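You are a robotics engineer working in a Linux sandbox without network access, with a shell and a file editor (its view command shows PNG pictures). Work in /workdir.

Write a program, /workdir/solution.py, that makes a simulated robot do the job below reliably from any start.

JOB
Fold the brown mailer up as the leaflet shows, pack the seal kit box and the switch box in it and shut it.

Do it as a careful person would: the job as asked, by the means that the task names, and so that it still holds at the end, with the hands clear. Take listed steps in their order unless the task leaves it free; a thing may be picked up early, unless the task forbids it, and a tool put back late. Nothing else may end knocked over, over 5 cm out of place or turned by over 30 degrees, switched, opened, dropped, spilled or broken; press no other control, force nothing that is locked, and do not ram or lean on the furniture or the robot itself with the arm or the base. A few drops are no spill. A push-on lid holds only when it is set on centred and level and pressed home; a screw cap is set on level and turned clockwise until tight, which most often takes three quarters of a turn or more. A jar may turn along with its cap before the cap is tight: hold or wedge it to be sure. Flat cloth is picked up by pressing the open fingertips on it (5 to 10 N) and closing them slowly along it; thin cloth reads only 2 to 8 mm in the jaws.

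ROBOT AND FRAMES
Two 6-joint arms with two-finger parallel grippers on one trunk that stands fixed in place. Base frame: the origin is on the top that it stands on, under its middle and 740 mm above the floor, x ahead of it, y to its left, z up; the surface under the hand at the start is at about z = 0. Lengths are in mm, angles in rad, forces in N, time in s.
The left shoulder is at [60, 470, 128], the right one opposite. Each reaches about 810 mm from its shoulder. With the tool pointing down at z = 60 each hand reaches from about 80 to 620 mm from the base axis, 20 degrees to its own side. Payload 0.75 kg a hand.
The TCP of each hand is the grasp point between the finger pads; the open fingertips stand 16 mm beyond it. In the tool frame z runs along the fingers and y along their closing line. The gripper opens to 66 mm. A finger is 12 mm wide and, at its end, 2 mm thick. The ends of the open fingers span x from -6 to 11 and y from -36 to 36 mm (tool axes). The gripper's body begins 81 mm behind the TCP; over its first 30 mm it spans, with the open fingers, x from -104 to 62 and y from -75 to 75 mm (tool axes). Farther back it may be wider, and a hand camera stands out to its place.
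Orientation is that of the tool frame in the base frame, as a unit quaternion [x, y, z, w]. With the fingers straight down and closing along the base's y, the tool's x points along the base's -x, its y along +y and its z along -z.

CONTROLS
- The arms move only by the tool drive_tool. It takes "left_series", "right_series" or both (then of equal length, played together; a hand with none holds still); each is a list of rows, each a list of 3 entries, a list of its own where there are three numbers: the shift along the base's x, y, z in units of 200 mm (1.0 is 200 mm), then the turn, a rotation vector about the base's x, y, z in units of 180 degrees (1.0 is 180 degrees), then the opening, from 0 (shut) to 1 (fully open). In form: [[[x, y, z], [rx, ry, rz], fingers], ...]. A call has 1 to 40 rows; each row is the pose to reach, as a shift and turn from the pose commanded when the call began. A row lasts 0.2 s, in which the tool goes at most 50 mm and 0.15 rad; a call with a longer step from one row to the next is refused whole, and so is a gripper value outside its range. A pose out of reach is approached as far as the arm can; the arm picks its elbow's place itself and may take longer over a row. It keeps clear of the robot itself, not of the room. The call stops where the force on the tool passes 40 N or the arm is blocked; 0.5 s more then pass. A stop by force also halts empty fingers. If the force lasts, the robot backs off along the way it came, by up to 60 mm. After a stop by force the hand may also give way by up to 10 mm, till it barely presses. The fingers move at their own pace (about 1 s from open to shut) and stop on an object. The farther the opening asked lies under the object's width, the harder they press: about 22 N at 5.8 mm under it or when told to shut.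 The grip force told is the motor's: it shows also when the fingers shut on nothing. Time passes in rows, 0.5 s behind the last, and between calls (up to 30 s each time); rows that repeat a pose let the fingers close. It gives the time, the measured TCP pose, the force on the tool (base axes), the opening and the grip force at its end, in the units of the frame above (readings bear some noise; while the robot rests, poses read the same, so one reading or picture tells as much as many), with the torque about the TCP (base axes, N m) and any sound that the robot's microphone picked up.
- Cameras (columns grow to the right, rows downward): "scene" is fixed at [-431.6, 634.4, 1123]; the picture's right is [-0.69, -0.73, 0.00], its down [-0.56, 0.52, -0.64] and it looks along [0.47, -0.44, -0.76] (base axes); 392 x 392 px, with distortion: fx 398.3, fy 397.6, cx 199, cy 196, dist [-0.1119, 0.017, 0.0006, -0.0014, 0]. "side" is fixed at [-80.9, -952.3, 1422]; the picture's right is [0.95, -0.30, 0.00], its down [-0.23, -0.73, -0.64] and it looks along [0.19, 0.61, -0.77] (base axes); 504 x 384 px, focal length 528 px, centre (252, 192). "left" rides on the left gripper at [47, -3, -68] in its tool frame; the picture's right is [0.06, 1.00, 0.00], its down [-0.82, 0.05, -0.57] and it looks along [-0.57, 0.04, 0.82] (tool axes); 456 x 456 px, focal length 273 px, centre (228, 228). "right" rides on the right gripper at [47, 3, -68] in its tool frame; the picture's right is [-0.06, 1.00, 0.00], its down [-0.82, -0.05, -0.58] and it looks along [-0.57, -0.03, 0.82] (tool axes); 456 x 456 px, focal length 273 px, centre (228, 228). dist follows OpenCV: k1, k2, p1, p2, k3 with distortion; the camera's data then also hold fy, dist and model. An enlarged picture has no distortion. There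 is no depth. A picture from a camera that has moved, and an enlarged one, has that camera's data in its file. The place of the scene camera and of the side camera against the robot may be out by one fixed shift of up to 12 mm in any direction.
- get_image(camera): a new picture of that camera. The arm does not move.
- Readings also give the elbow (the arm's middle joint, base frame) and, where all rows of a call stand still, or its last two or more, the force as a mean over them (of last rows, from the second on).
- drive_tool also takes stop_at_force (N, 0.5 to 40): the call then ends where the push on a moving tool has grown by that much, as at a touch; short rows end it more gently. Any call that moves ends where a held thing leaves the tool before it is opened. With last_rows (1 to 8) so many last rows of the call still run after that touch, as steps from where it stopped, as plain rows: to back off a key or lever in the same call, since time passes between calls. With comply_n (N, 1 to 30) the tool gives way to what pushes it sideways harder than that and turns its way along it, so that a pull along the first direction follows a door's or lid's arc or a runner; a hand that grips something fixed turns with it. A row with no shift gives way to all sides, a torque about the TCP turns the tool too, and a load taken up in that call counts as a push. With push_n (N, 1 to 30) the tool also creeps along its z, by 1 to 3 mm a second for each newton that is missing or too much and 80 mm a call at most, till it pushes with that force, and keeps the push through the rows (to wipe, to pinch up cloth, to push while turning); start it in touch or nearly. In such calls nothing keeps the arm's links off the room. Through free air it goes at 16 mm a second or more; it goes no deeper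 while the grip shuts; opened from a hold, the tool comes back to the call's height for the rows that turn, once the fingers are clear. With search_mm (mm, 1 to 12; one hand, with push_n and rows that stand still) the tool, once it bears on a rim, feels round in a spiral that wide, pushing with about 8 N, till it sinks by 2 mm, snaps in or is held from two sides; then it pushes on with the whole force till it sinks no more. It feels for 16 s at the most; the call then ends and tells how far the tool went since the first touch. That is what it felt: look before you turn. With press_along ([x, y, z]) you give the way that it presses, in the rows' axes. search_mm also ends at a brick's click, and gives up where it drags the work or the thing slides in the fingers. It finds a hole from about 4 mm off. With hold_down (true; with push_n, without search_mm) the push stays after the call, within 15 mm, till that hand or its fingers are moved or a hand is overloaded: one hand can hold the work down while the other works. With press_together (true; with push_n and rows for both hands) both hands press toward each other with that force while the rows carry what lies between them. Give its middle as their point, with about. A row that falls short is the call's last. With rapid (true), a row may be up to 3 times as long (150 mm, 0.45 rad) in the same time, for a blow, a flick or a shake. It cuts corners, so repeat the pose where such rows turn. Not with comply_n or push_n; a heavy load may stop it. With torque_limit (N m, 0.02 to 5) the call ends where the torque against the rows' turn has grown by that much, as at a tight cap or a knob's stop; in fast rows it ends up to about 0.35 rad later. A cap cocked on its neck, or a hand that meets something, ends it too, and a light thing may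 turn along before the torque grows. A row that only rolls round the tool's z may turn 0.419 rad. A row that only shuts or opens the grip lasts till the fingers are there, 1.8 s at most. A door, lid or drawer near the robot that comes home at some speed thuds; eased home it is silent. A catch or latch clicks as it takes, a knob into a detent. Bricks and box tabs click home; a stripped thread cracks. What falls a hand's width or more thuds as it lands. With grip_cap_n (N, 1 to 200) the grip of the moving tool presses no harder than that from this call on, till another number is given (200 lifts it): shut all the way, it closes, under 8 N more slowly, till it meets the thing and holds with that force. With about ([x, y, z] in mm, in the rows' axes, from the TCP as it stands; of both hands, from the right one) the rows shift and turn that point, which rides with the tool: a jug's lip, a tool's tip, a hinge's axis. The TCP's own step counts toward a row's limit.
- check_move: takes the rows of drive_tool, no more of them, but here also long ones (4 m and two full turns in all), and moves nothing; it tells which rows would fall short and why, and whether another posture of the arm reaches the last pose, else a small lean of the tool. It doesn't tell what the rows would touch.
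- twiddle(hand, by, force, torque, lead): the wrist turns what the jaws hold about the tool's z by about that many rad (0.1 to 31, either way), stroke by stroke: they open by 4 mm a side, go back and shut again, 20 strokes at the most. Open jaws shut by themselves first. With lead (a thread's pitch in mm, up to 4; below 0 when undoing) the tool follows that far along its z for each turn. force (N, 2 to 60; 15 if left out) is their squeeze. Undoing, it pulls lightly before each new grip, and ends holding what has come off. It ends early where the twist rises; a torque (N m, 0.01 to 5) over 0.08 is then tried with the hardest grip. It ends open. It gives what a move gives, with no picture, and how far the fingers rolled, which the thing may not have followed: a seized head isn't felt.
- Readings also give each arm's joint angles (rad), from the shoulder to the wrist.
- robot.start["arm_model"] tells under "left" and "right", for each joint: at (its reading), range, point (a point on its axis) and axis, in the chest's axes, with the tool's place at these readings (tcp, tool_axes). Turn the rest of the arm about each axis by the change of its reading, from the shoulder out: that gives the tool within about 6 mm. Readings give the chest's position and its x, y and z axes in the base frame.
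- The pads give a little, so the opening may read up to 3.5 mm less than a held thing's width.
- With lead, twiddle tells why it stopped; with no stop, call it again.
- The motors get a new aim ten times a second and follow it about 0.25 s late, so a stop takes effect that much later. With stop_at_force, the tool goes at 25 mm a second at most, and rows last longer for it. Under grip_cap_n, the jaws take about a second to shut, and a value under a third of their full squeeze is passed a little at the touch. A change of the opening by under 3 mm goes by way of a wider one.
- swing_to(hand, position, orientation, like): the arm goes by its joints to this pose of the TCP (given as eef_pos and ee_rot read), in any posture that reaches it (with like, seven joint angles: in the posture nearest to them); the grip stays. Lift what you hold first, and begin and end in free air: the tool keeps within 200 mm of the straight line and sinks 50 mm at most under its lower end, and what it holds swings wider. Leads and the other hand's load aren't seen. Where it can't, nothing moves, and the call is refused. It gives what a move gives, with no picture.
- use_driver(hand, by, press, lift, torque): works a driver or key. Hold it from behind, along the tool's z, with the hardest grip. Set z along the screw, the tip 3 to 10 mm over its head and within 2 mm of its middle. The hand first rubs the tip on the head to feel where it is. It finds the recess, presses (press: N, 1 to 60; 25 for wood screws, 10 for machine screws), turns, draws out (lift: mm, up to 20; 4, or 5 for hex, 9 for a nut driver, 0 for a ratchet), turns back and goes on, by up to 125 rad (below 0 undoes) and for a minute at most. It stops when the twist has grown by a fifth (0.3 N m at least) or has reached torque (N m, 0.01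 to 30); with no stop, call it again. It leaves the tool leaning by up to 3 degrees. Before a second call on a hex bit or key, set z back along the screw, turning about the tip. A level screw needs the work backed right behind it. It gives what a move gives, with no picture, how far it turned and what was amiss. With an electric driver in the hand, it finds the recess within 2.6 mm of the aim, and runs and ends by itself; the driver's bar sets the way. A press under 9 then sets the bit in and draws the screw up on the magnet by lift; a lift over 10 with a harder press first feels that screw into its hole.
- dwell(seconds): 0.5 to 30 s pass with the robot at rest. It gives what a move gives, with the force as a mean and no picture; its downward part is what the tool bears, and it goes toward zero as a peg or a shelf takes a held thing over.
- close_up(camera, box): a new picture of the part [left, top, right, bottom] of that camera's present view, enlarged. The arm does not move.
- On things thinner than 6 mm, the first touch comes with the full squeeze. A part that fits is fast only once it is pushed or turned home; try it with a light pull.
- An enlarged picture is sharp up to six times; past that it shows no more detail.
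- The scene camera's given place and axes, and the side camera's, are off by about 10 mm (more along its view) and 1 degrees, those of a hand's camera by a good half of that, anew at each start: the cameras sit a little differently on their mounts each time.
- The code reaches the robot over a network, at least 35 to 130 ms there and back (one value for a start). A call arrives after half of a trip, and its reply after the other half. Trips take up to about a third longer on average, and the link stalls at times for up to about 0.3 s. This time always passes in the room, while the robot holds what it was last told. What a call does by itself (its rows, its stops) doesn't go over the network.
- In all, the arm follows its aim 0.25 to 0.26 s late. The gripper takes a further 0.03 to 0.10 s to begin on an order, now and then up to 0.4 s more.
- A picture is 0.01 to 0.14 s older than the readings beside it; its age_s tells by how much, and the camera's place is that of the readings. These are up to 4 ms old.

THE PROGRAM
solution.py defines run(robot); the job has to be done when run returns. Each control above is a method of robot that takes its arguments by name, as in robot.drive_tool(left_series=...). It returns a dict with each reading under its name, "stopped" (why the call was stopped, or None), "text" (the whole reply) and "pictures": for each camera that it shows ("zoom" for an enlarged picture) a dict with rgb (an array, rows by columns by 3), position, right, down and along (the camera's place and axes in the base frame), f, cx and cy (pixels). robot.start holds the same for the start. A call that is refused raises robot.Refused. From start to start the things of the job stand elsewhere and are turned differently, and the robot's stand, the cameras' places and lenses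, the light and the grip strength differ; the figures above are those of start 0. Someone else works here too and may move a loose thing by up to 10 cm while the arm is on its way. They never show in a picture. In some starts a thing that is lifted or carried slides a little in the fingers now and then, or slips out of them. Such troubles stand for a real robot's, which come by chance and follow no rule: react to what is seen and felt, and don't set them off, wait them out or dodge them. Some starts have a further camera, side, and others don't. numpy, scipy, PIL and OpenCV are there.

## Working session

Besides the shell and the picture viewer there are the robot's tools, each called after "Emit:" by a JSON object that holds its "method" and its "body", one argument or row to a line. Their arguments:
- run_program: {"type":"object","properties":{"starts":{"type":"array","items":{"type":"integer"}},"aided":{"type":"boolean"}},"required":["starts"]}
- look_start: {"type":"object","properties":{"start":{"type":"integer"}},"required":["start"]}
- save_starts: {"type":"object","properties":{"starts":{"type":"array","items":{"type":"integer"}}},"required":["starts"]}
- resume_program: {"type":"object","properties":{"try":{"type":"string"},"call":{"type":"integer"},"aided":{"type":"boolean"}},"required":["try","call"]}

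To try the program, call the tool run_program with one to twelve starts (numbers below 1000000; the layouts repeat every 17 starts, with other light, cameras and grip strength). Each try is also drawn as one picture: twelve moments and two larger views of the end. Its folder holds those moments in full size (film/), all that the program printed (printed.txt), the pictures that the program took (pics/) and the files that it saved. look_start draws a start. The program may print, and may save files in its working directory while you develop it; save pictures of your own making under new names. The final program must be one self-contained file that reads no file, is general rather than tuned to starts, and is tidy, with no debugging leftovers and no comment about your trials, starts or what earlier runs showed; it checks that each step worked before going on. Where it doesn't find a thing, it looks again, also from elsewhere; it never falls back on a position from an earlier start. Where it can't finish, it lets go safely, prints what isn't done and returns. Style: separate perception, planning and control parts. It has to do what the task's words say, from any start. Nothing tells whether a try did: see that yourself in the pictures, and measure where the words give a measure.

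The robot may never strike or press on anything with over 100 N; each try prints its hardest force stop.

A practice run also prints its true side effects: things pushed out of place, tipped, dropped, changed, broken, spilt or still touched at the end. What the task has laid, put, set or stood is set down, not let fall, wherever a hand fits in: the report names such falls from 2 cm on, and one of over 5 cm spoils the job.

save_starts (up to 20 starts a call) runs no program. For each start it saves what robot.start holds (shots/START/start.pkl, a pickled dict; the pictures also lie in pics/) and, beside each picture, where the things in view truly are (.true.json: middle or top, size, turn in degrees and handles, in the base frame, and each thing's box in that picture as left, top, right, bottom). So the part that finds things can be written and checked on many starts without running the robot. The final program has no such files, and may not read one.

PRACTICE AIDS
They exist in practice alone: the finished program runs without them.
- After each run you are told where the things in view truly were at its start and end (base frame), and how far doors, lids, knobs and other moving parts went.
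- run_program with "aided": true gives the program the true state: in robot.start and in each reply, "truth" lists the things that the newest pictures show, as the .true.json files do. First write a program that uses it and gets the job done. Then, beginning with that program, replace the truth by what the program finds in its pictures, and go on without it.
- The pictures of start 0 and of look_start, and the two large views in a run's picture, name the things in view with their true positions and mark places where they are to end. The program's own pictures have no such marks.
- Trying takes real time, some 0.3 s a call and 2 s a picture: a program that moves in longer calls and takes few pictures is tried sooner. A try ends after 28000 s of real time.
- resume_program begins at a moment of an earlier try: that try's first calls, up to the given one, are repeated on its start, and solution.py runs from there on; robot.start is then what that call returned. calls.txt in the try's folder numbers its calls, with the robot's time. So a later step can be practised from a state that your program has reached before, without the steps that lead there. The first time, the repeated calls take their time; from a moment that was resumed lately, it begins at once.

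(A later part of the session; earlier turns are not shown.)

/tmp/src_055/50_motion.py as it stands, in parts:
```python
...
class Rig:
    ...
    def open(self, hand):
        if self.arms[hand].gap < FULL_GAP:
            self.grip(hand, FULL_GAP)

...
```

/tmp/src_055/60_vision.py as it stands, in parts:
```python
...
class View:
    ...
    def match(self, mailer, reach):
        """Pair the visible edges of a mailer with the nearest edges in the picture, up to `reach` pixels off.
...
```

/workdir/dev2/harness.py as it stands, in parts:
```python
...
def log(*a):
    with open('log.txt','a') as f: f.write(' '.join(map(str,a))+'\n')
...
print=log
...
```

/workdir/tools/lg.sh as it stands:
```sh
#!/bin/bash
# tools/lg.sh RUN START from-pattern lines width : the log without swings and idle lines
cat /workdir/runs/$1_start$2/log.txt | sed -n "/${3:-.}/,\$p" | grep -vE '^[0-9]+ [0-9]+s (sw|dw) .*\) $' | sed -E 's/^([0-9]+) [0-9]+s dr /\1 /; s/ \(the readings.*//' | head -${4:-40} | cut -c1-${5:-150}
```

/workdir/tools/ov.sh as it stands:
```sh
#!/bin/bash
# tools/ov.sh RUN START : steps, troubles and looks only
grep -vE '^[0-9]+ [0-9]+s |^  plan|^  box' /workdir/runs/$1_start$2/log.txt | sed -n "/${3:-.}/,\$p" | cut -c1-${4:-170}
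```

Emit:
{"method": "run_program", "body": {
  "starts": [105,109],
  "aided": true
}}

```text
start 105: the program ran to its end; ended at 896 s after 546 calls; force stops 0; side effects: none; picture: runs/057_start105/film.png
truly, at the start (base frame, mm): brown mailer middle [125.0, 156.0, 2.0], turned -105.0 degrees; seal kit box middle [416.0, -326.0, 10.0], turned 2.0 degrees; brown mailer inside top [129.0, 155.0, 3.0], turned -105.0 degrees; switch box middle [240.0, -191.0, 11.0], turned -142.0 degrees; brown mailer lid middle [308.0, 109.0, 2.0], turned to -0.0 degrees (shut 90.0, open 0.0); brown mailer tuck flap middle [396.0, 86.0, 2.0], turned to -0.0 degrees (shut 90.0, open 0.0); brown mailer right lid wing middle [281.0, 0.0, 2.0], turned to 0.0 degrees (shut 90.0, open 0.0); brown mailer left lid wing middle [337.0, 218.0, 2.0], turned to 0.0 degrees (shut 90.0, open 0.0); brown mailer back wall middle [218.0, 132.0, 2.0], turned to -0.0 degrees (shut 90.0, open 0.0); brown mailer right back ear middle [185.0, 14.0, 2.0], turned to 0.0 degrees (shut 90.0, open 0.0); brown mailer left back ear middle [247.0, 251.0, 2.0], turned to 0.0 degrees (shut 90.0, open 0.0); mailer leaflet middle [551.0, 41.0, 133.0], turned -90.0 degrees; brown mailer right inner wall middle [73.0, -44.0, 2.0], turned to 0.0 degrees (shut 90.0, open 0.0); brown mailer right wall top middle [82.0, -8.0, 2.0], turned to 0.0 degrees (shut 90.0, open 0.0); brown mailer right outer wall middle [92.0, 28.0, 2.0], turned to 0.0 degrees (shut 90.0, open 0.0); brown mailer left outer wall middle [158.0, 285.0, 2.0], turned to 0.0 degrees (shut 90.0, open 0.0)
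truly, at the end (base frame, mm): brown mailer middle [276.0, 0.0, 2.0], turned -87.0 degrees; seal kit box middle [416.0, -326.0, 10.0], turned 2.0 degrees; brown mailer inside top [280.0, 0.0, 3.0], turned -87.0 degrees; switch box middle [403.0, -436.0, 11.0], turned 180.0 degrees; brown mailer left lid wing middle [343.0, 116.0, 130.0], turned to 0.1 degrees (shut 90.0, open 0.0); brown mailer right lid wing middle [353.0, -109.0, 130.0], turned to 0.2 degrees (shut 90.0, open 0.0); brown mailer tuck flap middle [356.0, 4.0, 219.0], turned to -0.0 degrees (shut 90.0, open 0.0); brown mailer right wall top middle [280.0, -95.0, 70.0], turned to 80.5 degrees (shut 90.0, open 0.0); brown mailer left wall top middle [272.0, 95.0, 70.0], turned to 82.9 degrees (shut 90.0, open 0.0); brown mailer lid middle [348.0, 4.0, 129.0], turned to -0.3 degrees (shut 90.0, open 0.0); brown mailer right outer wall middle [281.0, -98.0, 36.0], turned to 89.7 degrees (shut 90.0, open 0.0); brown mailer right front ear middle [247.0, -96.0, 34.0], turned to 89.6 degrees (shut 90.0, open 0.0); brown mailer right inner wall middle [280.0, -91.0, 37.0], turned to 98.8 degrees (shut 90.0, open 0.0); brown mailer left outer wall middle [271.0, 99.0, 36.0], turned to 89.6 degrees (shut 90.0, open 0.0); brown mailer left inner wall middle [272.0, 92.0, 37.0], turned to 96.5 degrees (shut 90.0, open 0.0); brown mailer left front ear middle [238.0, 94.0, 34.0], turned to 89.6 degrees (shut 90.0, open 0.0)
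truly, parts that move: brown mailer lid turns from 90 (shut) to 0 (open) degrees: -0 at the start, -0.3 to 0.1 on the way, -0.3 at the end; brown mailer tuck flap turns from 90 (shut) to 0 (open) degrees: -0 at the start, -0 to -0 on the way, -0 at the end; brown mailer right lid wing turns from 90 (shut) to 0 (open) degrees: 0 at the start, 0 to 0.3 on the way, 0.2 at the end; brown mailer left lid wing turns from 90 (shut) to 0 (open) degrees: 0 at the start, 0 to 0.2 on the way, 0.1 at the end; brown mailer back wall turns from 90 (shut) to 0 (open) degrees: -0 at the start, -0 to 142.5 on the way, 85.3 at the end; brown mailer right back ear turns from 90 (shut) to 0 (open) degrees: 0 at the start, -13.5 to 129.9 on the way, 89.5 at the end; brown mailer left back ear turns from 90 (shut) to 0 (open) degrees: 0 at the start, -13.5 to 131 on the way, 89.5 at the end; brown mailer right inner wall turns from 90 (shut) to 0 (open) degrees: 0 at the start, -0.4 to 110.9 on the way, 98.8 at the end

start 109: the program ran to its end; ended at 1088 s after 705 calls; force stops 0; side effects: none; picture: runs/057_start109/film.png
truly, at the start (base frame, mm): brown mailer middle [141.0, 142.0, 2.0], turned -107.0 degrees; seal kit box middle [421.0, 5.0, 13.0], turned -151.0 degrees; brown mailer inside top [145.0, 141.0, 3.0], turned -107.0 degrees; switch box middle [334.0, -280.0, 11.0], turned -82.0 degrees; brown mailer left lid wing middle [356.0, 194.0, 2.0], turned to 0.0 degrees (shut 90.0, open 0.0); brown mailer right lid wing middle [290.0, -21.0, 2.0], turned to 0.0 degrees (shut 90.0, open 0.0); brown mailer lid middle [322.0, 87.0, 2.0], turned to -0.0 degrees (shut 90.0, open 0.0); brown mailer left back ear middle [267.0, 232.0, 2.0], turned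 to 0.0 degrees (shut 90.0, open 0.0); brown mailer back wall middle [233.0, 114.0, 2.0], turned to -0.0 degrees (shut 90.0, open 0.0); brown mailer tuck flap middle [409.0, 60.0, 2.0], turned to -0.0 degrees (shut 90.0, open 0.0); brown mailer right back ear middle [195.0, -3.0, 2.0], turned to 0.0 degrees (shut 90.0, open 0.0); brown mailer left outer wall middle [180.0, 269.0, 2.0], turned to -0.0 degrees (shut 90.0, open 0.0); brown mailer left wall top middle [191.0, 304.0, 2.0], turned to -0.0 degrees (shut 90.0, open 0.0); brown mailer left inner wall middle [202.0, 340.0, 2.0], turned to -0.0 degrees (shut 90.0, open 0.0); mailer leaflet middle [601.0, 129.0, 133.0], turned -91.0 degrees; brown mailer right outer wall middle [102.0, 15.0, 2.0], turned to 0.0 degrees (shut 90.0, open 0.0)
truly, at the end (base frame, mm): brown mailer middle [279.0, -4.0, 2.0], turned -90.0 degrees; seal kit box middle [413.0, 401.0, 10.0], turned 0.0 degrees; brown mailer inside top [283.0, -4.0, 3.0], turned -90.0 degrees; switch box middle [422.0, -322.0, 11.0], turned 1.0 degrees; brown mailer tuck flap middle [372.0, -4.0, 217.0], turned to -0.0 degrees (shut 90.0, open 0.0); brown mailer left lid wing middle [358.0, 109.0, 129.0], turned to 0.1 degrees (shut 90.0, open 0.0); brown mailer right lid wing middle [359.0, -116.0, 129.0], turned to 0.7 degrees (shut 90.0, open 0.0); brown mailer left inner wall middle [278.0, 105.0, 72.0], turned to 71.4 degrees (shut 90.0, open 0.0); brown mailer lid middle [359.0, -4.0, 128.0], turned to -0.3 degrees (shut 90.0, open 0.0); brown mailer left wall top middle [278.0, 137.0, 58.0], turned to 39.6 degrees (shut 90.0, open 0.0); brown mailer right inner wall middle [280.0, -200.0, 49.0], turned to 0.7 degrees (shut 90.0, open 0.0);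 brown mailer left front ear middle [241.0, 92.0, 37.0], turned to 85.5 degrees (shut 90.0, open 0.0); brown mailer left back ear middle [317.0, 95.0, 38.0], turned to 80.4 degrees (shut 90.0, open 0.0); brown mailer left outer wall middle [278.0, 115.0, 28.0], turned to 51.1 degrees (shut 90.0, open 0.0); brown mailer right wall top middle [280.0, -167.0, 32.0], turned to 0.6 degrees (shut 90.0, open 0.0); brown mailer right front ear middle [242.0, -102.0, 37.0], turned to 85.1 degrees (shut 90.0, open 0.0)
truly, parts that move: brown mailer left lid wing turns from 90 (shut) to 0 (open) degrees: 0 at the start, 0 to 0.1 on the way, 0.1 at the end; brown mailer right lid wing turns from 90 (shut) to 0 (open) degrees: 0 at the start, 0 to 1.4 on the way, 0.7 at the end; brown mailer lid turns from 90 (shut) to 0 (open) degrees: -0 at the start, -0.3 to 0.1 on the way, -0.3 at the end; brown mailer left back ear turns from 90 (shut) to 0 (open) degrees: 0 at the start, -10.1 to 130 on the way, 80.4 at the end; brown mailer back wall turns from 90 (shut) to 0 (open) degrees: -0 at the start, -0 to 140.8 on the way, 81.7 at the end; brown mailer tuck flap turns from 90 (shut) to 0 (open) degrees: -0 at the start, -0.1 to -0 on the way, -0 at the end; brown mailer right back ear turns from 90 (shut) to 0 (open) degrees: 0 at the start, -9.9 to 130.5 on the way, 77.6 at the end; brown mailer left outer wall turns from 90 (shut) to 0 (open) degrees: -0 at the start, -1.3 to 90.4 on the way, 51.1 at the end
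```

```bash
cd /workdir && cat src/*.py > solution.py; tools/ov.sh 057 105 | tail -22; echo; tools/ov.sh 057 109 | tail -42
```

```text
  look M(123,144,-16) lbe=23 li=-3 | d(1.4,0.3,-1.0)  share 0.88 0.9s
  look M(280,6,-4) ba=82 ri=-3 | d(-0.9,-2.6,-0.9)  share 0.76 3.7s
#### raising the front wall at call 222
  look M(283,16,-5) ba=79 rfe=27 ro=2 ri=-3 | d(-0.6,-2.8,-0.9) rfe=27/23 share 0.74 1.2s
  look M(283,2,1) ba=76 fr=84 rfe=2 ro=3 ri=-4 | d(-1.3,-2.6,-0.9) ri=-4/-0 share 0.78 3.1s
#### folding the left back ear in at call 282
  look M(283,2,1) ba=76 fr=84 lbe=78 rfe=3 ri=-2 | d(-0.6,-2.5,-1.0)  share 0.80 1.1s
#### folding the right back ear in at call 311
  look M(282,2,1) ba=77 fr=83 lbe=77 rbe=77 ro=2 ri=-4 | d(-0.8,-2.4,-0.9) ri=-4/0 share 0.81 2.5s
#### folding the left front ear in at call 340
  look M(281,1,1) ba=77 fr=82 lbe=76 lfe=82 rbe=77 ro=2 ri=-4 | d(-0.9,-2.4,-0.9) ri=-4/0 share 0.83 1.4s
#### folding the right front ear in at call 368
  look M(281,2,1) ba=76 fr=81 lbe=77 lfe=84 rbe=76 rfe=81 ro=3 ri=-5 | d(-1.1,-2.7,-0.9) ri=-5/0 share 0.82 1.6s
#### lifting the left flap at call 396
  look M(279,0,0) ba=76 fr=79 lbe=76 lfe=84 lo=35 li=-4 rbe=76 rfe=82 ro=2 ri=-3 | d(-0.4,-2.2,-0.8) li=-4/1 ri=-3/0 share 0.81 1.7s
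#### lifting the right flap at call 424
  look M(276,1,1) ba=74 fr=77 lbe=76 lfe=85 lo=35 li=-5 rbe=77 rfe=83 ro=34 ri=-4 | d(-1.1,-2.9,-0.9) li=-5/1 ri=-4/1 share 0.82 1.5s
#### rolling the left wall at call 452
  look M(274,-3,1) ba=86 fr=90 lbe=90 lfe=90 lo=90 lt=90 li=90 rbe=76 rfe=85 ro=29 ri=-5 | d(-1.5,-2.7,-0.8) lt=90/82 li=90/98 ri=-5/1 share 0.79 2.1s
#### rolling the right wall at call 501
  look M(274,-2,2) ba=86 fr=90 lbe=90 lfe=90 lo=90 lt=90 li=90 rbe=90 rfe=90 ro=90 rt=90 ri=90 | d(-1.9,-2.8,-0.9) lt=90/83 li=90/96 rt=90/80 ri=90/99 share 0.77 2.7s
ENOUGH

  calibrated M(139,143,-17)  | d(-2.0,0.7,-0.2)  ['scene', 'side'] 5s [array([ 0.7,  0.4, -0.1, -2.1,  0. , -1.1]), array([-0.1, -0.4, -0. ,  0. ,  1.6, -0.6])]
  look M(139,143,-17) li=-2 | d(-1.9,0.6,-0.3)  share 0.75 0.3s
#### clearing the switch box away at call 142
  look M(139,143,-17) li=-3 | d(-2.0,1.0,-0.3)  share 0.76 0.3s
#### clearing the seal kit box away at call 169
  look M(72,203,-13)  | d(-1.4,1.4,-0.2)  share 0.74 0.3s
#### raising the back wall at call 210
  look M(70,196,-14) lbe=25 | d(-1.4,1.1,-0.2)  share 0.88 1.0s
  look M(282,5,-4) ba=82 tu=-3 lw=-3 lbe=3 rw=-2 rbe=-3 ri=-2 | d(-2.8,0.6,-0.4)  share 0.85 3.5s
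#### raising the front wall at call 268
  look M(285,11,-6) ba=80 lbe=4 lfe=2 rfe=29 ri=-2 | d(-2.6,1.6,-0.3) rfe=29/25 share 0.85 1.7s
  look M(288,-1,-2) ba=76 fr=83 lbe=4 rfe=4 | d(-3.1,1.0,-0.4)  share 0.88 3.7s
#### folding the left back ear in at call 328
  look M(286,-1,-1) ba=76 fr=83 lbe=77 li=-2 rfe=3 | d(-3.0,1.2,-0.3)  share 0.89 1.2s
#### folding the right back ear in at call 357
  look M(285,-0,-1) ba=75 fr=83 lbe=77 li=-3 rbe=77 rfe=4 | d(-2.9,1.0,-0.3)  share 0.89 2.0s
#### folding the left front ear in at call 386
  look M(284,-1,-1) ba=75 fr=80 lbe=77 lfe=81 li=-2 rbe=77 rfe=4 | d(-2.8,0.9,-0.3)  share 0.90 1.4s
#### folding the right front ear in at call 414
  look M(284,-0,-1) ba=75 fr=79 lbe=77 lfe=84 li=-4 rbe=77 rfe=83 | d(-3.2,0.9,-0.4) li=-4/0 share 0.90 2.6s
#### lifting the left flap at call 442
  look M(284,-2,-2) ba=74 fr=76 lbe=77 lfe=84 lo=32 li=-2 rbe=77 rfe=82 | d(-2.9,0.5,-0.3)  share 0.89 1.1s
#### lifting the right flap at call 470
  look M(282,-1,-1) ba=74 fr=72 lbe=77 lfe=84 lo=32 li=-2 rbe=77 rfe=82 ro=34 ri=-3 | d(-2.7,1.1,-0.3) ri=-3/1 share 0.86 1.1s
#### rolling the left wall at call 498
the tabs of the left wall did not click
  look M(280,-1,-1) ba=81 fr=76 lbe=78 lfe=85 lo=51 lt=50 li=61 rbe=72 rfe=82 ro=30 ri=-5 | d(-3.1,0.6,-0.2) fr=76/84 lt=50/40 li=61/70 ri=-5/1 share 0.74 2.4s
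#### rolling the left wall at call 552
the tabs of the left wall did not click
  look M(280,-3,-1) ba=81 fr=84 lbe=78 lfe=86 lo=51 lt=50 li=61 rbe=71 rfe=85 ro=28 ri=-4 | d(-3.1,0.4,-0.4) lt=50/40 li=61/71 ri=-4/1 share 0.85 2.4s
#### rolling the left wall at call 605
the tabs of the left wall did not click
  look M(278,-3,-0) ba=81 fr=84 lbe=78 lfe=86 lo=50 lt=50 li=61 rbe=75 rfe=86 ro=27 ri=-4 | d(-2.8,0.7,-0.3) lt=50/40 li=61/72 ri=-4/1 share 0.86 1.7s
#### rolling the left wall at call 655
the tabs of the left wall did not click
  look M(276,-4,0) ba=82 fr=84 lbe=79 lfe=86 lo=51 lt=50 li=61 rbe=76 rfe=86 ro=28 ri=-4 | d(-2.7,0.7,-0.3) lt=50/40 li=61/71 ri=-4/1 share 0.88 2.4s
FAILED rolling the left wall keeps failing
```

```bash
cd /workdir && tools/lg.sh 057 109 'rolling the left wall at call 498' 110 200
```

```text
#### rolling the left wall at call 498
  plan ['left', 1, -8, -30] flip -1 {'joints': 2, 'lid': 8, 'left wing': 8, 'shoulder': 12, 'front': 14} 0.4s
499 l e7/1 F[ 0 0 -1] g0.2/17 M(285,-2,-1) 
504 l e1/0 F[-3 2 2] g0.2/18 M(285,-2,-1) 
  plan ['right', 4] flip -11 {'right inner': -10, 'right top': -2, 'right outer': 1, 'right wing': 8} 0.0s
509 r e1/0 F[0 2 2] g65.4/0 M(285,-2,-1) 
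510 r e7/2 F[ 2 0 15] g64.8/0 M(285,-2,-1) ro=29
511 r e6/2 F[-1 -5 13] g58.3/0 M(285,-2,-1) fr=78
512 r e6/1 F[-1 -4 13] g49.1/0 M(285,-2,-1) ba=76 fr=82
513 r e6/1 F[-1 -4 12] g42.1/0 M(285,-2,-1) fr=86
514 r e5/1 F[-1 -4 13] g34.5/0 M(285,-2,-1) ba=81 fr=89 rbe=82 rfe=84
515 l e66/20 F[-2 4 0] g9.9/0 M(285,-2,-1) lfe=89 lo=81 lt=5 li=4 rbe=84 rfe=86
516 l e5/1 F[-2 1 3] g65.9/0 M(285,-2,-1) lbe=90 lo=90 lt=55 li=22
517 l e2/2 F[ 2 -6 0] g27.6/2 M(285,-5,-1) lt=72 li=88 rbe=88 rfe=91 NOTE ['stopped in row 17 (left hand): the held thing left the tool; the commanded pose is now the measured one']
518 824s sw r e6/1 F[ 0 -4 11] g34.4/0 M(285,-6,-1) li=91 rbe=78
520 l e3/0 F[-4 3 1] g24.2/0 M(285,-6,-1) 
521 l e2/0 F[-2 6 4] g8.5/23 M(286,-10,-1) lt=69 li=111 rbe=82 rfe=94
522 l e5/1 F[ 4 -12 -2] g9.0/22 M(284,-4,-1) lt=68 rbe=76 rfe=86
523 l e5/1 F[ 4 -14 -1] g10.4/22 M(283,-3,-1) lt=66
524 l e2/0 F[-3 4 1] g8.2/22 M(283,-2,-2) lt=70 li=110
525 l e2/1 F[-3 5 1] g8.2/22 M(284,-2,-2) 
526 l e3/1 F[ 4 -8 -1] g8.9/22 M(284,-2,-2) lt=63 li=117
527 l e3/1 F[ 4 -10  0] g10.4/22 M(284,-2,-2) lt=61
528 l e2/0 F[-4 5 2] g8.6/22 M(283,-1,-1) lt=65 li=115
529 l e3/0 F[-4 5 1] g8.6/22 M(283,-1,-1) lt=67 li=113
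530 l e3/0 F[ 3 -7 0] g9.0/22 M(284,-2,-2) lt=62 li=118
531 l e3/1 F[ 5 -12 -1] g10.2/22 M(283,-1,-1) 
532 l e2/0 F[-4 6 1] g8.5/22 M(284,-1,-2) lt=65 li=115
533 l e2/0 F[-4 5 0] g8.5/22 M(284,-2,-2) 
534 l e2/1 F[ 4 -8 -1] g8.9/22 M(284,-2,-2) lt=61 li=118
535 l e2/1 F[ 6 -11 -1] g10.1/22 M(283,-1,-1) 
536 l e2/0 F[-4 4 0] g8.4/22 M(284,-1,-2) lt=63 li=116
537 l e2/0 F[-2 4 0] g8.4/22 M(284,-1,-2) lt=65 li=115
538 l e1/0 F[ 4 -6 -1] g24.8/1 M(284,-1,-2) lt=62 li=109
the tabs of the left wall did not click
539 l e105/15 F[ 2 -5 -1] g66.2/0 M(284,-2,-1) lo=83 lt=43 li=75 rbe=76 rfe=92 tilt3 z6
540 l e1/0 F[ 1 -1 -3] g66.2/0 M(283,-2,-1)  tilt2 z5
541 r e2/0 F[ 0 -1 -3] g35.3/0 M(283,-2,-1) lfe=86 lo=51 lt=40 li=70 rbe=72 rfe=85
542 857s sw l e2/0 F[-3 3 -2] g66.2/0 M(283,-2,-1) fr=84
546 861s sw r e2/0 F[ 2 0 -2] g35.3/0 M(283,-2,-1) lbe=80
548 r e1/0 F[ 0 -1 -2] g66.1/0 M(283,-2,-1) 
  look M(280,-1,-1) ba=81 fr=76 lbe=78 lfe=85 lo=51 lt=50 li=61 rbe=72 rfe=82 ro=30 ri=-5 | d(-3.1,0.6,-0.2) fr=76/84 lt=50/40 li=61/70 ri=-5/1 share 0.74 2.4s
#### rolling the left wall at call 552
  plan ['left', 1, -8, -30] flip -1 {'joints': 2, 'lid': 7, 'left wing': 7, 'front': 14} 0.4s
  plan ['right', 10] flip -4 {'right wing': 0, 'right inner': 1, 'right top': 3, 'right outer': 6} 0.1s
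562 r e0/0 F[0 0 1] g66.1/0 M(283,-2,-1) 
563 r e7/1 F[ 1 0 17] g65.1/0 M(283,-3,-1) 
564 r e6/1 F[-2 -4 11] g60.7/0 M(283,-2,-1) fr=89 lo=49
565 r e6/2 F[-4 -6 11] g55.9/0 M(283,-2,-1) fr=91 rbe=74 rfe=86
566 r e6/2 F[-3 -4 12] g51.1/0 M(283,-2,-1) 
567 r e5/1 F[-3 -4 14] g46.4/0 M(283,-2,-1) 
568 l e2/0 F[-3 8 1] g66.2/0 M(283,-2,-1) lbe=88 lfe=89 lo=84 lt=36
569 l e4/2 F[ 2 -5 1] g27.0/1 M(284,-4,-1) fr=90 lo=89 lt=56 li=106 rfe=91 NOTE ['stopped in row 18 (left hand): the held thing left the tool; the commanded pose is now the measured one']
570 899s sw r e4/1 F[-3 -2 12] g45.4/0 M(284,-4,-1) rfe=89
572 l e1/0 F[-3 6 1] g24.6/1 M(284,-4,-1) 
573 l e2/1 F[0 6 6] g8.2/21 M(284,-9,-1) lt=59 li=120 rbe=80 rfe=95
574 l e5/1 F[ 4 -14 -2] g8.9/21 M(283,-5,-0) rbe=74 rfe=86
575 l e5/1 F[ 4 -13 -1] g10.7/22 M(282,-3,-0) 
576 l e2/0 F[-4 2 0] g8.4/22 M(282,-3,-1) lt=61
577 l e3/0 F[-2 4 -1] g8.4/22 M(283,-3,-1) 
578 l e3/1 F[ 4 -9 -2] g9.1/22 M(282,-3,-1) 
579 l e3/1 F[ 4 -13 -2] g10.2/22 M(282,-3,-1) 
580 l e2/1 F[-3 3 0] g8.3/22 M(283,-3,-1) 
581 l e3/1 F[-2 3 0] g8.3/22 M(283,-3,-1) 
582 l e3/1 F[ 3 -10 -2] g9.1/22 M(282,-3,-1) 
583 l e3/1 F[ 5 -13 -1] g10.2/22 M(282,-2,-1) 
584 l e2/0 F[-3 4 0] g8.4/22 M(283,-2,-1) 
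585 l e2/0 F[-3 4 1] g8.3/22 M(283,-3,-1) 
586 l e2/0 F[ 4 -9 -2] g8.7/22 M(282,-2,-1) 
587 l e3/1 F[ 5 -12 -2] g10.0/22 M(282,-2,-0) 
588 l e1/0 F[-3 4 2] g8.6/22 M(283,-2,-1) lt=62
589 l e2/1 F[-3 4 0] g8.5/22 M(283,-2,-1) 
590 l e1/0 F[ 3 -6 -1] g24.6/0 M(283,-2,-1) lt=60 li=112
the tabs of the left wall did not click
591 l e106/15 F[ 2 -4 -2] g65.9/0 M(283,-3,-1) lo=84 lt=40 li=72 rfe=90 tilt3 z6
592 l e2/0 F[-1 -1 -3] g65.9/0 M(283,-3,-1)  tilt2 z5
593 r e1/0 F[ 0 1 -3] g46.4/0 M(283,-4,-1) fr=84 lfe=86 lo=51 rfe=85
599 938s sw r e2/0 F[ 0 1 -2] g46.4/0 M(283,-4,-1) lbe=80
601 r e1/0 F[ 0 0 -1] g66.1/0 M(283,-4,-1) 
  look M(280,-3,-1) ba=81 fr=84 lbe=78 lfe=86 lo=51 lt=50 li=61 rbe=71 rfe=85 ro=28 ri=-4 | d(-3.1,0.4,-0.4) lt=50/40 li=61/71 ri=-4/1 share 0.85 2.4s
#### rolling the left wall at call 605
  plan ['left', 1, -8, -30] flip -2 {'joints': 2, 'left wing': 6, 'lid': 6, 'front': 14} 0.4s
  plan ['right', 10] flip -5 {'right wing': -1, 'right inner': 3, 'right top': 4, 'right outer': 8, 'front': 14} 0.1s
615 r e2/0 F[0 1 2] g66.1/0 M(283,-4,-1) 
616 r e6/1 F[ 0 0 16] g65.1/0 M(282,-4,-1) 
617 r e6/1 F[ 0 -5 16] g65.1/0 M(282,-4,-0) 
618 r e5/2 F[-2 -4 12] g58.6/0 M(282,-4,-0) ba=84 fr=88 rbe=76 rfe=86
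619 r e5/2 F[-3 -4 13] g54.7/0 M(282,-4,-0) ba=86 fr=90 rbe=79
620 r e4/2 F[-2 -6 13] g51.2/0 M(282,-4,-0) ba=88 rbe=82 rfe=89
621 l e1/0 F[-3 4 0] g65.9/0 M(282,-4,-0) lbe=89 lfe=90 lo=87 rbe=83
622 l e3/0 F[-3 4 1] g26.5/1 M(282,-5,-0) lo=89 lt=57 li=103 rbe=86 rfe=94
623 l e3/1 F[-2 9 4] g8.2/22 M(285,-10,0) lt=62 li=118 rbe=80 rfe=98
624 l e5/1 F[ 4 -12 -3] g9.2/22 M(282,-6,0) rfe=92
625 l e4/1 F[ 4 -13 -1] g10.3/22 M(281,-5,0) rfe=89
626 l e2/0 F[-4 5 2] g8.4/22 M(281,-4,-0) rfe=86
627 l e2/0 F[-4 6 0] g8.4/22 M(281,-4,-0) 
628 l e2/1 F[ 4 -10 -2] g8.9/22 M(281,-4,-0) 
629 l e3/1 F[ 5 -14 -2] g10.3/22 M(281,-4,-0) 
630 l e2/0 F[-4 5 1] g8.4/22 M(281,-3,-0) lt=62 li=118
631 l e2/0 F[-4 7 2] g8.4/22 M(281,-3,-0) 
632 l e1/0 F[ 3 -10 -2] g8.9/22 M(281,-3,-0) lt=61 li=119
633 l e2/1 F[ 5 -13 -4] g10.1/22 M(281,-3,-0) 
634 l e1/0 F[-4 6 1] g8.6/22 M(281,-3,-0) lt=62
635 l e1/0 F[-4 6 0] g8.6/21 M(281,-3,-0) 
636 l e2/0 F[ 4 -8 -3] g9.0/22 M(281,-3,-0) lt=61 li=119
637 l e2/1 F[ 5 -12 -2] g10.1/22 M(281,-3,-0) 
638 l e0/0 F[-4 6 2] g8.1/22 M(281,-3,-0) lt=62
639 l e1/0 F[-3 6 1] g8.1/22 M(281,-3,-0) 
640 l e1/0 F[ 3 -8 -2] g24.7/1 M(281,-3,-0) lt=60 li=110
the tabs of the left wall did not click
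```

```bash
cd /workdir && cat src/70_paths.py | sed -n 1,200p
```

```text
# =============================================================== hand paths for the folds

Grasp = namedtuple('Grasp', 'panel point slant facing')


def pinch_way(mailer, grasp, gap=0.0):
    """The fingers pinch a panel at a point; the hand lies in the panel's plane, toward `slant`."""
    R, _ = mailer.frame(grasp.panel)
    body = np.array([cos(grasp.slant), sin(grasp.slant), 0.0])
    return way(mailer.point(grasp.panel, *grasp.point), R @ aim(body, grasp.facing * np.cross(UP, body)), gap, mailer)


def fold_ways(mailer, grasp, creases, keys, step=6.0):
    """The pinched panel is led through the key angles of the creases."""
    return [pinch_way(mailer.bent(dict(zip(creases, key))), grasp) for key in tween(keys, step)]


def ear_grasp(side, end, height, out, slant, facing=1):
    s, e = SIGN[side], END[end]
    return Grasp(f'{side} {end} ear', (e * (WALL_U + height), s * (EAR_V + out)),
                 np.degrees(np.arctan2(s * cos(slant), e * sin(slant))), facing * s * e)


WORK_PLACE = (288.0, 0.0, 0.0)
# Angles of an end wall and of the ear that it is led by.
LIFTING, BENDING = [(0, 48), (20, 40), (55, 18)], [(68, 11), (90, 0), (148, -16)]
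RAISING_TOUCHES = ['left wing', 'right wing'] + [f'{side} {end} ear' for side in SIGN for end in END]


def raising_ways(mailer, end, hand, slant, facing, step=6.0):
    """Ways that lift an end wall where it lies, that bend it over at the work place, and that stand it up.

    The place allows for the slide and turn that the bending gives the base.
    """
    grasp, creases = ear_grasp(hand, end, 34, 38, slant, facing), (end, f'{hand} {end} ear')
    placed = mailer.placed(WORK_PLACE[0] + 8 * END[end], WORK_PLACE[1], 4 * SIGN[hand] * END[end])
    return (fold_ways(mailer, grasp, creases, LIFTING, step), fold_ways(placed, grasp, creases, BENDING, step),
            fold_ways(placed, grasp, creases, BENDING[:0:-1], step))


def plan_raising(planner, mailer, end, hands=SIGN, slants=(32, 40, 50)):
    def path(*option):
        lifting, bending, _ = raising_ways(mailer, end, *option, 20)
        return [backed(lifting[0], 70)] + lifting + bending

    return planner.choose(product(hands, slants, (1, -1)), path, RAISING_TOUCHES)


def least_room(table, states):
    return min(table.room(face_points(state) + 10 * UP) for state in states)


def turning_pivot(table, blank):
    """The point of a blank that lies the wrong way round, about which it turns with the most room."""
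    def merit(pivot):
        off_middle = np.linalg.norm(blank.at(*pivot, 0) - (230, 0, 0))
        return min(least_room(table, blank.swivelling(pivot, -blank.yaw)[2:]), 15) - off_middle / 5

    return max(product((-20, 10, 40, 90), (0, -40, 40)), key=merit)


def starting_place(planner, blank):
    """The nearest place that the flat blank can be slid to, where a hand has room to raise its back wall."""
    def is_free(place):
        swept = blank.sliding_to(place)
        return (least_room(planner.table, swept[1:]) > min(15.0, least_room(planner.table, [blank]) - 2)
                and planner.table.carries(np.array([state.at(90, 0, 0) for state in swept])))

    here = (blank.x, blank.y, blank.yaw)
    places = [(x, y, blank.yaw) for x in range(60, 201, 20) for y in range(-175, 176, 25)]
    places.sort(key=lambda place: np.hypot(place[0] - blank.x, place[1] - blank.y))
    best = (-np.inf, here)
    for place in filter(lambda place: place == here or is_free(place), [here] + places):
        margin = plan_raising(planner, blank.placed(*place), 'back').margin
        if margin > (-7.5 if place == here else -2):
            return place
        best = max(best, (margin + 4 * (place == here), place))
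    return best[1]


def is_at(mailer, place, shift, turn):
    return np.hypot(mailer.x - place[0], mailer.y - place[1]) < shift and abs(wrapped(mailer.yaw - place[2])) < turn


def sliding_way(place, heading, lean, gap, mailer):
    """Both open fingertips stand on something flat; the hand leans toward its heading."""
    return way(place, yawed(heading) @ rot_y(np.radians(lean)) @ aim(UP, (1, 0, 0)), gap, mailer)


SPAN = 63.0


def span_way(mailer, ear, facing, tilt, outward, height, gap=SPAN):
    """One fingertip stands by a flat ear's crease, the other at its free edge; tilting lifts the edge."""
    s, e = PANELS[ear].outward[1], END[PANELS[ear].parent]
    R = mailer.axes @ aim((0, -s * sin(tilt), cos(tilt)), (facing, 0, 0))
    place = mailer.at(90 * e, s * (EAR_EDGE_V + outward - SPAN), height)
    return way(place, R, gap, mailer, fingertip(SPAN, s * facing))


def side_wall_state(mailer, side, outer, roll):
    return mailer.bent({f'{side} outer': outer, f'{side} top': roll / 2, f'{side} inner': roll / 2})


def flap_edge(mailer, side, u):
    return mailer.point(f'{side} inner', u, SIGN[side] * (INNER_V + 66), 0)


def turned_about(w, pivot, axis, angle):
    turn = rotation(np.radians(angle) * axis)
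    return w._replace(P=pivot + turn @ (w.P - pivot), R=turn @ w.R)


# Outer wall's angle, roll of the inner wall, the fingertip's distance from the inner wall's crease,
# the hand's elevation and its opening.
FLAP_UP = [(5, 2, 60, 42, 0), (14, 6, 58, 39, 0), (30, 14, 56, 34, 0), (56, 30, 56, 30, 0)]
ROLL_UP = [(22, 10, 56, 38, 0), (32, 14, 56, 34, 0), (46, 22, 56, 30, 0), (62, 36, 56, 31, 0)]
ROLL_OVER = [ROLL_UP[-1], (74, 55, 56, 37, 30), (80, 72, 52, 45, 66), (86, 90, 43, 53, 66)]
# Roll of the inner wall, the hand's elevation, and the outer fingertip's depth under the wall's top.
ROLL_DOWN = [(90, 53, 38), (108, 59, 41), (125, 67, 43), (145, 78, 45), (162, 88, 45)]
# Outer wall's angle, the hand's elevation, and the outer fingertip's depth under the wall's top.
PROPPING = [(38, 28, 12), (62, 33, 14), (88, 45, 24)]
WALL_TOP = 69.5


def side_axes(side, facing, lean, elevation):
    """The hand points in at a side wall. As it comes upright it leans, to keep the wrist off its limit."""
    R = aim((0, SIGN[side] * cos(elevation), sin(elevation)), (facing, 0, 0))
    return R @ rot_y(np.radians(lean * np.clip((elevation - 60) / 24, 0, 1)))


def roll_way(mailer, side, facing, lean, u, outer, roll, reach, elevation, gap):
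    """The upper finger leads the inner wall by its back; the lower one comes to lie on the outer wall."""
    s = SIGN[side]
    state = side_wall_state(mailer, side, outer, roll)
    R = side_axes(side, facing, lean, elevation)
    place = state.point(f'{side} inner', u, s * (INNER_V + reach), 0)
    return way(place, mailer.axes @ R, gap, state, fingertip(gap, s * facing))


def propping_way(mailer, side, facing, lean, u, outer, elevation, depth):
    """The lower fingertip lies on the outer wall of a side that has sprung back half rolled."""
    s, state = SIGN[side], side_wall_state(mailer, side, outer, 92)
    R = mailer.axes @ side_axes(side, facing, lean, elevation)
    return way(state.point(f'{side} outer', u, s * (TOP_V - depth), 0), R, FULL_GAP, state, fingertip(FULL_GAP, -s * facing))


def clamp_way(mailer, side, facing, lean, u, elevation, depth, gap, inward=0.0):
    """The outer fingertip lies on the upright outer wall, at a depth under its top."""
    s, R = SIGN[side], side_axes(side, facing, lean, elevation)
    place = mailer.at(u, s * (OUTER_V + CARD / 2 - inward), WALL_TOP - depth)
    return way(place, mailer.axes @ R, gap, mailer, fingertip(gap, -s * facing))


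def roll_down_way(mailer, side, facing, lean, u, roll, elevation, depth):
    """The two fingers close the inner wall against the outer one, which is kept firmly on its stop."""
    gap = (CARD / 2 + depth * sin(roll) - (INNER_V - TOP_V + CARD / 2) * cos(roll)) / sin(roll - elevation)
    state = side_wall_state(mailer, side, 90, roll)
    return clamp_way(state, side, facing, lean, u, elevation, depth, min(gap, FULL_GAP), 2.5)


def braced(mailer, side):
    """The mailer with its end walls held upright by the ears of one side."""
    return mailer.bent({'back': 91, 'front': 91, **{f'{side} {end} ear': 87 for end in END}})


def brace_way(mailer, side, slope, gap, lift=0.0):
    """The flanks of the open fingers lie on the top corners of both ears of one side, clear of the wing."""
    s, swing, flare = SIGN[side], 8, 17
    corners = [mailer.point(f'{side} {end} ear', 126.5 * e, 128 * s) for end, e in END.items()]
    flank = np.array([0, -s * sin(slope), cos(slope)])
    along = np.array([-sin(swing), s * cos(slope) * cos(swing), sin(slope) * cos(swing)])
    R = mailer.axes @ aim(along * cos(flare) + flank * sin(flare), -flank)
    return way(np.mean(corners, 0) + lift * UP, R, gap, mailer, TIP + (14.2, 0, -27))


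def wing_grasp(side, height, out, slant, facing):
    s = SIGN[side]
    return Grasp(f'{side} wing', (LID_U + height, s * (WING_V + out)), s * (90 - slant), facing)


def tuck_grasp(side, slant, facing):
    return Grasp('tuck', (TUCK_U + 36, 58 * SIGN[side]), SIGN[side] * slant, facing)


# The lid's and the tuck's angle, how far the hand leans toward the front, and its room from the lid.
TUCKING = [(0, 52, -8, 30), (38, 66, -8, 8), (48, 84, 4, 2), (52, 104, 14, 0), (54, 116, 20, -1), (68, 112, 26, -1)]
SHUTTING = [(68, 26), (80, 18), (90, 12)]


def lid_state(mailer, lid, tuck):
    """The mailer with its lid at an angle from upright."""
    return mailer.bent({'lid': lid + 90 - mailer['back'], 'tuck': tuck})


def lid_axes(mailer, side, facing, lean, tilt):
    R = aim((-sin(tilt), 0, cos(tilt)), (0, facing, 0)) @ rot_y(np.radians(-lean * facing * SIGN[side]))
    return mailer.axes @ R
```

```bash
cd /workdir && for r in runs/05[0-7]_start*; do [ -f $r/log.txt ] || continue; python3 - $r <<'E'
import sys,re
r=sys.argv[1]; L=open(r+'/log.txt').read().split('\n'); on=None; out=[]
for l in L:
    if l.startswith('####'):
        if on: print(r[5:],on,' '.join(out)[:230])
        on=None; out=[]
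        m=re.match(r'#### rolling the (\w+)',l)
        if m: on=m.group(1)[0]; st={}
        continue
    if on and re.match(r'\d+ ',l):
        for k,v in re.findall(r'\b([lr][oti])=(-?\d+)',l): st[k]=int(v)
        m=re.search(r'dr %s e\S+ F\[.*?\] g([\d.]+)'%on,l)
        if m and st.get(on+'i',0)>15: out.append('%s/%s:g%.0f%s%s'%(st.get(on+'t'),st.get(on+'i'),float(m.group(1)),'*' if 'click' in l else '','!' if 'left the tool' in l else ''))
if on: print(r[5:],on,' '.join(out)[:230])
E
done | cut -c1-150
```

```text
050_start34 l 98/59:g28! 98/62:g25 98/65:g22 80/90:g16 70/107:g12 70/109:g10 75/106:g9 75/106:g9 75/106:g10 81/100:g8* 81/100:g24 81/100:g24 81/100:g0
050_start34 r 94/64:g28! 91/59:g40 77/52:g40 66/43:g40 56/38:g66
050_start34 r 65/42:g0 55/38:g0 72/47:g57 72/47:g64 72/47:g66 72/47:g66 55/38:g66 55/38:g66
050_start34 r 62/40:g0 55/38:g0 74/46:g64 74/46:g64 74/46:g65 74/46:g66 55/38:g66 55/38:g66
050_start34 r 74/46:g64 74/46:g64 77/42:g66 77/42:g66 55/38:g66 55/38:g66
050_start43 l 66/97:g25! 66/100:g24 66/116:g8 66/116:g9 66/116:g10 66/116:g8 66/116:g8 61/119:g9 61/119:g10 61/119:g8 61/119:g8 61/119:g9 61/119:g10 6
050_start43 r 
050_start43 r 
050_start43 r 
050_start43 r 
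050_start44 l 60/101:g25! 60/101:g25 60/119:g8 60/119:g9 60/119:g10 61/119:g9 63/117:g9 60/119:g9 60/119:g10 64/116:g8 64/116:g9 60/119:g9 60/119:g10 
050_start44 l 38/76:g0 36/73:g0 38/79:g56 38/79:g62 44/72:g22 44/72:g6 40/77:g22 36/73:g22 36/73:g22 36/73:g66
050_start44 l 38/78:g0 36/73:g0 39/81:g56 39/81:g64 39/81:g65 39/81:g65 36/73:g65 36/73:g65
050_start44 l 38/78:g0 36/73:g0 38/81:g56 38/81:g63 38/81:g24 38/81:g25 38/81:g41 36/73:g41 36/73:g41 36/73:g66
050_start46 l 98/60:g27! 98/63:g24 98/66:g22 74/99:g14 70/110:g10 76/104:g8 80/100:g9* 80/100:g24 80/100:g24 80/100:g0 80/100:g0 80/100:g0 80/100:g0 8
050_start46 r 95/64:g26! 95/65:g24 90/73:g21 70/109:g10 70/109:g10 78/103:g8 80/100:g8* 80/100:g24 80/100:g24 80/100:g0 80/100:g0 80/100:g0 80/100:g0 
050_start47 l 99/58:g27! 96/65:g25 93/70:g21 70/108:g10 70/110:g11 79/102:g8 81/100:g8* 81/100:g24 81/100:g24 81/100:g0 81/100:g0 81/100:g0 81/100:g0 
050_start47 r 95/62:g28! 92/56:g40 79/51:g41 60/38:g40 56/38:g66
050_start47 r 73/46:g64 73/46:g64 73/46:g65 73/46:g66 56/37:g66 56/37:g66
050_start47 r 76/44:g64 78/42:g64 80/40:g65 77/40:g65 56/37:g65 56/37:g65
050_start47 r 76/44:g64 76/44:g64 79/40:g63 79/40:g64 56/37:g64 56/37:g64
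050_start49 l 99/58:g28! 99/55:g41 62/35:g40 57/35:g40 57/35:g66
050_start49 l 81/38:g65 81/37:g66 81/37:g66 57/34:g66 57/34:g66
050_start49 l 81/38:g65 81/38:g64 81/38:g65 81/38:g66 57/34:g66 57/34:g66
050_start49 l 82/38:g65 82/38:g65 82/38:g66 82/38:g66 57/34:g66 57/34:g66
051_start49 l 58/32:g66 99/60:g27! 99/62:g25 96/67:g22 69/109:g10 69/109:g10 76/104:g8 80/100:g8* 80/100:g25 80/100:g25 80/100:g0 80/100:g0 82/98:g0 8
051_start49 r 99/61:g25! 99/61:g25 96/65:g23 69/109:g10 69/111:g10 75/105:g9 80/101:g9* 80/101:g25 80/101:g25 80/101:g0 80/101:g0 80/101:g0 80/101:g0 
052_start34 l 99/58:g28! 99/60:g24 99/64:g22 78/92:g16 70/105:g12 70/105:g11 70/110:g9 70/110:g10 77/103:g8 80/100:g8* 80/100:g24 80/100:g24 80/100:g0
052_start34 r 96/61:g27! 96/64:g25 95/68:g22 78/92:g16 70/108:g11 70/108:g9 79/101:g9 76/104:g9 76/104:g11 81/100:g9* 81/100:g23 81/100:g23 81/100:g0 
052_start38 l 99/58:g27! 99/61:g25 94/68:g22 78/92:g16 70/105:g12 74/105:g8 79/101:g8 79/101:g9 79/101:g11 81/100:g8* 81/100:g24 81/100:g24 81/100:g0 
052_start38 r 99/59:g27 99/63:g23 80/89:g16 70/107:g12 70/109:g9 76/104:g9 76/104:g9 76/104:g10 80/100:g9* 80/100:g23 80/100:g23 80/100:g0 80/100:g0 8
052_start39 l 99/58:g27! 99/63:g25 94/69:g22 71/104:g12 70/110:g10 78/103:g8 80/100:g8* 80/100:g24 80/100:g24 80/100:g0 80/100:g0 80/100:g0 80/100:g0 
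052_start39 r 94/64:g27! 94/66:g25 92/71:g21 74/98:g14 69/110:g10 76/104:g9 80/100:g9* 80/100:g23 80/100:g23 80/100:g0 80/100:g0 80/100:g0 80/100:g0 8
052_start40 l 16/20:g0
052_start40 l 
052_start40 l 11/17:g0 11/17:g0 1/17:g66 1/17:g24 1/17:g2 1/17:g2 1/17:g4 1/17:g2 1/17:g2 1/17:g2 1/17:g4 1/17:g2 1/17:g2 1/17:g2 1/17:g3 1/17:g2 1/17
052_start40 l 51/22:g66 58/22:g66 99/58:g27! 99/60:g24 99/63:g22 78/92:g16 70/106:g12 70/107:g11 73/107:g9 70/109:g10 80/101:g8 80/101:g8* 80/101:g25 
052_start40 r 99/57:g28! 99/60:g24 99/63:g22 80/88:g16 70/106:g12 70/111:g8 74/106:g8 68/112:g9 66/112:g10 75/105:g8 80/100:g8* 80/100:g25 80/100:g25 
052_start43 l 98/59:g28! 98/64:g25 95/68:g22 78/91:g16 70/106:g12 66/114:g8 72/108:g9 72/108:g9 72/108:g10 78/102:g8 78/102:g9* 78/102:g24 78/102:g24 
052_start43 r 92/70:g24! 92/70:g24 89/74:g22 77/94:g16 70/107:g12 70/109:g10 74/106:g9 74/106:g9 74/106:g11 79/101:g9 79/101:g9* 79/101:g24 79/101:g24
052_start44 l 98/60:g27! 98/63:g25 95/68:g22 78/92:g16 70/109:g10 70/109:g10 75/105:g8 71/109:g9 70/109:g10 78/102:g9 80/100:g9* 80/100:g24 80/100:g24
052_start44 r 98/62:g23! 98/62:g25 95/67:g21 80/89:g16 72/103:g13 72/103:g12 72/110:g9 69/110:g10 78/102:g9 80/100:g9* 80/100:g24 80/100:g24 80/100:g0
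052_start45 l 99/59:g27! 99/61:g25 96/66:g22 75/98:g14 69/110:g10 75/105:g8 80/100:g8* 80/100:g24 80/100:g24 80/100:g0 80/100:g0 80/100:g0 80/100:g0 8
052_start45 r 99/59:g27! 99/61:g25 99/65:g22 74/98:g14 69/110:g10 76/104:g9 80/100:g8* 80/100:g25 80/100:g25 80/100:g0 80/100:g0 80/100:g0 80/100:g0 8
052_start47 l 99/58:g28! 99/60:g25 99/62:g23 80/90:g16 70/107:g11 70/109:g9 79/102:g9 79/102:g9 76/102:g10 82/99:g8* 82/99:g25 82/99:g25 82/99:g0 82/9
052_start47 r 99/58:g28! 99/60:g25 99/63:g22 77/94:g15 69/110:g10 76/105:g8 80/100:g8* 80/100:g24 80/100:g24 80/100:g0 80/100:g0 80/100:g0 80/100:g0 8
052_start50 l 99/59:g25! 99/59:g25 99/62:g23 86/81:g19 74/98:g14 74/98:g14 75/105:g9 75/105:g11 80/100:g9* 80/100:g24 80/100:g24 80/100:g0 80/100:g0 8
052_start50 r 98/62:g23! 98/61:g27 95/68:g22 75/96:g15 69/110:g10 75/106:g8 80/101:g8* 80/101:g23 80/101:g23 80/101:g0 80/101:g0 80/101:g0 80/101:g0 8
054_start34 l 98/58:g28! 98/62:g25 95/68:g22 76/95:g15 70/107:g12 70/109:g10 79/101:g9 77/103:g9 77/103:g10 80/100:g9* 80/100:g24 80/100:g24 80/100:g0
054_start34 r 95/63:g27! 95/65:g25 92/71:g21 76/96:g15 69/109:g11 72/109:g8 78/102:g8 73/107:g9 73/107:g10 79/101:g9 79/101:g9* 79/101:g24 79/101:g24 
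054_start35 l 98/58:g27! 98/62:g25 98/65:g22 80/89:g16 70/105:g12 70/105:g11 75/105:g9 73/105:g10 81/100:g9* 81/100:g24 81/100:g24 81/100:g0 81/100:g0
054_start35 r 94/64:g28! 94/66:g25 94/71:g21 77/94:g15 70/109:g11 70/109:g9 74/106:g8 74/106:g9 74/106:g10 80/101:g9 80/101:g9* 80/101:g24 80/101:g24 
054_start36 l 99/58:g27! 99/60:g24 99/63:g22 80/89:g16 70/105:g12 70/105:g11 70/110:g9 70/110:g10 76/104:g9 80/100:g9* 80/100:g24 80/100:g24 80/100:g0
054_start36 r 97/60:g28! 97/63:g25 97/66:g22 78/92:g16 70/107:g12 71/109:g8 77/104:g8 77/104:g9 77/104:g10 80/100:g8* 80/100:g24 80/100:g24 80/100:g0 
054_start37 l 99/59:g27! 99/63:g24 96/67:g22 75/96:g14 73/107:g10 81/100:g8* 81/100:g24 81/100:g24 81/100:g0 81/100:g0 81/100:g0 81/100:g0 81/100:g66
054_start37 r 96/62:g27! 96/66:g25 92/72:g21 72/101:g13 70/110:g10 77/104:g8 80/100:g8* 80/100:g24 80/100:g24 80/100:g0 80/100:g0 80/100:g0 80/100:g0 
054_start40 l 99/58:g27! 99/61:g24 99/64:g22 76/95:g15 70/108:g11 70/108:g10 75/105:g9 75/105:g9 75/105:g10 80/100:g9* 80/100:g24 80/100:g24 80/100:g0
054_start40 r 96/62:g27! 96/64:g25 94/69:g22 73/101:g13 69/110:g10 77/103:g9 80/100:g9* 80/100:g24 80/100:g24 80/100:g0 80/100:g0 82/97:g0 82/97:g0 82
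054_start41 l 98/59:g28! 98/62:g24 98/65:g22 70/110:g9 70/110:g10 77/104:g9 80/100:g9* 80/100:g24 80/100:g24 80/100:g0 80/100:g0 80/100:g0 80/100:g0 8
054_start41 r 96/61:g28! 96/65:g25 93/70:g21 71/109:g9 71/109:g10 77/103:g8 80/100:g8* 80/100:g25 80/100:g25 80/100:g0 80/100:g0 80/100:g0 80/100:g0 8
054_start42 l 99/60:g24 99/62:g23 73/100:g14 69/110:g10 77/104:g8 80/100:g8* 80/100:g23 80/100:g23 80/100:g0 80/100:g0 80/100:g0 80/100:g0 80/100:g65
054_start42 r 99/59:g27! 99/61:g24 97/65:g22 71/104:g12 71/110:g10 76/104:g9 80/100:g9* 80/100:g24 80/100:g24 80/100:g0 80/100:g0 80/100:g0 80/100:g0 
054_start46 l 99/58:g27! 99/63:g25 92/71:g22 72/102:g12 70/110:g10 77/103:g8 80/100:g9* 80/100:g24 80/100:g24 80/100:g0 80/100:g0 80/100:g0 80/100:g0 
054_start46 r 98/59:g28! 98/61:g27 94/69:g22 73/107:g9 73/107:g11 78/102:g8 80/100:g8* 80/100:g24 80/100:g24 80/100:g0 80/100:g0 80/100:g0 80/100:g0 8
054_start48 l 99/61:g25 99/63:g22 77/93:g15 70/110:g10 78/102:g8 82/98:g8* 82/98:g24 82/98:g24 82/98:g0 82/98:g0 82/98:g0 82/98:g0 82/98:g66
054_start48 r 99/58:g28! 99/63:g24 97/65:g22 76/96:g15 69/111:g10 76/104:g8 81/100:g8* 81/100:g24 81/100:g24 81/100:g0 81/100:g0 81/100:g0 81/100:g0 8
054_start49 l 99/58:g28! 99/62:g25 90/73:g22 76/104:g9 74/104:g10 81/100:g8* 81/100:g24 81/100:g24 81/100:g0 81/100:g0 81/100:g0 81/100:g0 81/100:g66
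054_start49 r 99/58:g28! 99/62:g24 96/66:g22 70/107:g11 70/109:g10 77/103:g8 80/100:g8* 80/100:g24 80/100:g24 80/100:g0 80/100:g0 80/100:g0 80/100:g0 
057_start105 l 98/59:g28! 98/63:g24 95/68:g22 75/96:g15 69/110:g10 77/103:g9 82/99:g8* 82/99:g24 82/99:g24 82/99:g0 82/99:g0 82/99:g0 82/99:g0 82/99:g
057_start105 r 95/63:g27! 95/65:g23 93/70:g21 74/98:g14 69/111:g10 76/104:g8 80/100:g8* 80/100:g24 80/100:g24 80/100:g0 80/100:g0 80/100:g0 80/100:g0 
057_start109 l 55/22:g66 72/88:g28! 72/91:g24 69/111:g8 68/111:g9 66/111:g10 70/110:g8 70/110:g8 63/117:g9 61/117:g10 65/115:g9 67/113:g9 62/118:g9 62
057_start109 l 56/106:g27! 56/106:g25 59/120:g8 59/120:g9 59/120:g11 61/120:g8 61/120:g8 61/120:g9 61/120:g10 61/120:g8 61/120:g8 61/120:g9 61/120:g10
057_start109 l 57/103:g26 62/118:g8 62/118:g9 62/118:g10 62/118:g8 62/118:g8 62/118:g9 62/118:g10 62/118:g8 62/118:g8 61/119:g9 61/119:g10 62/119:g9 6
057_start109 l 58/103:g26 62/118:g8 62/118:g9 62/118:g10 64/116:g8 64/116:g8 61/118:g9 61/118:g10 63/116:g8 63/116:g9 61/119:g9 61/119:g10 64/116:g9 6
```

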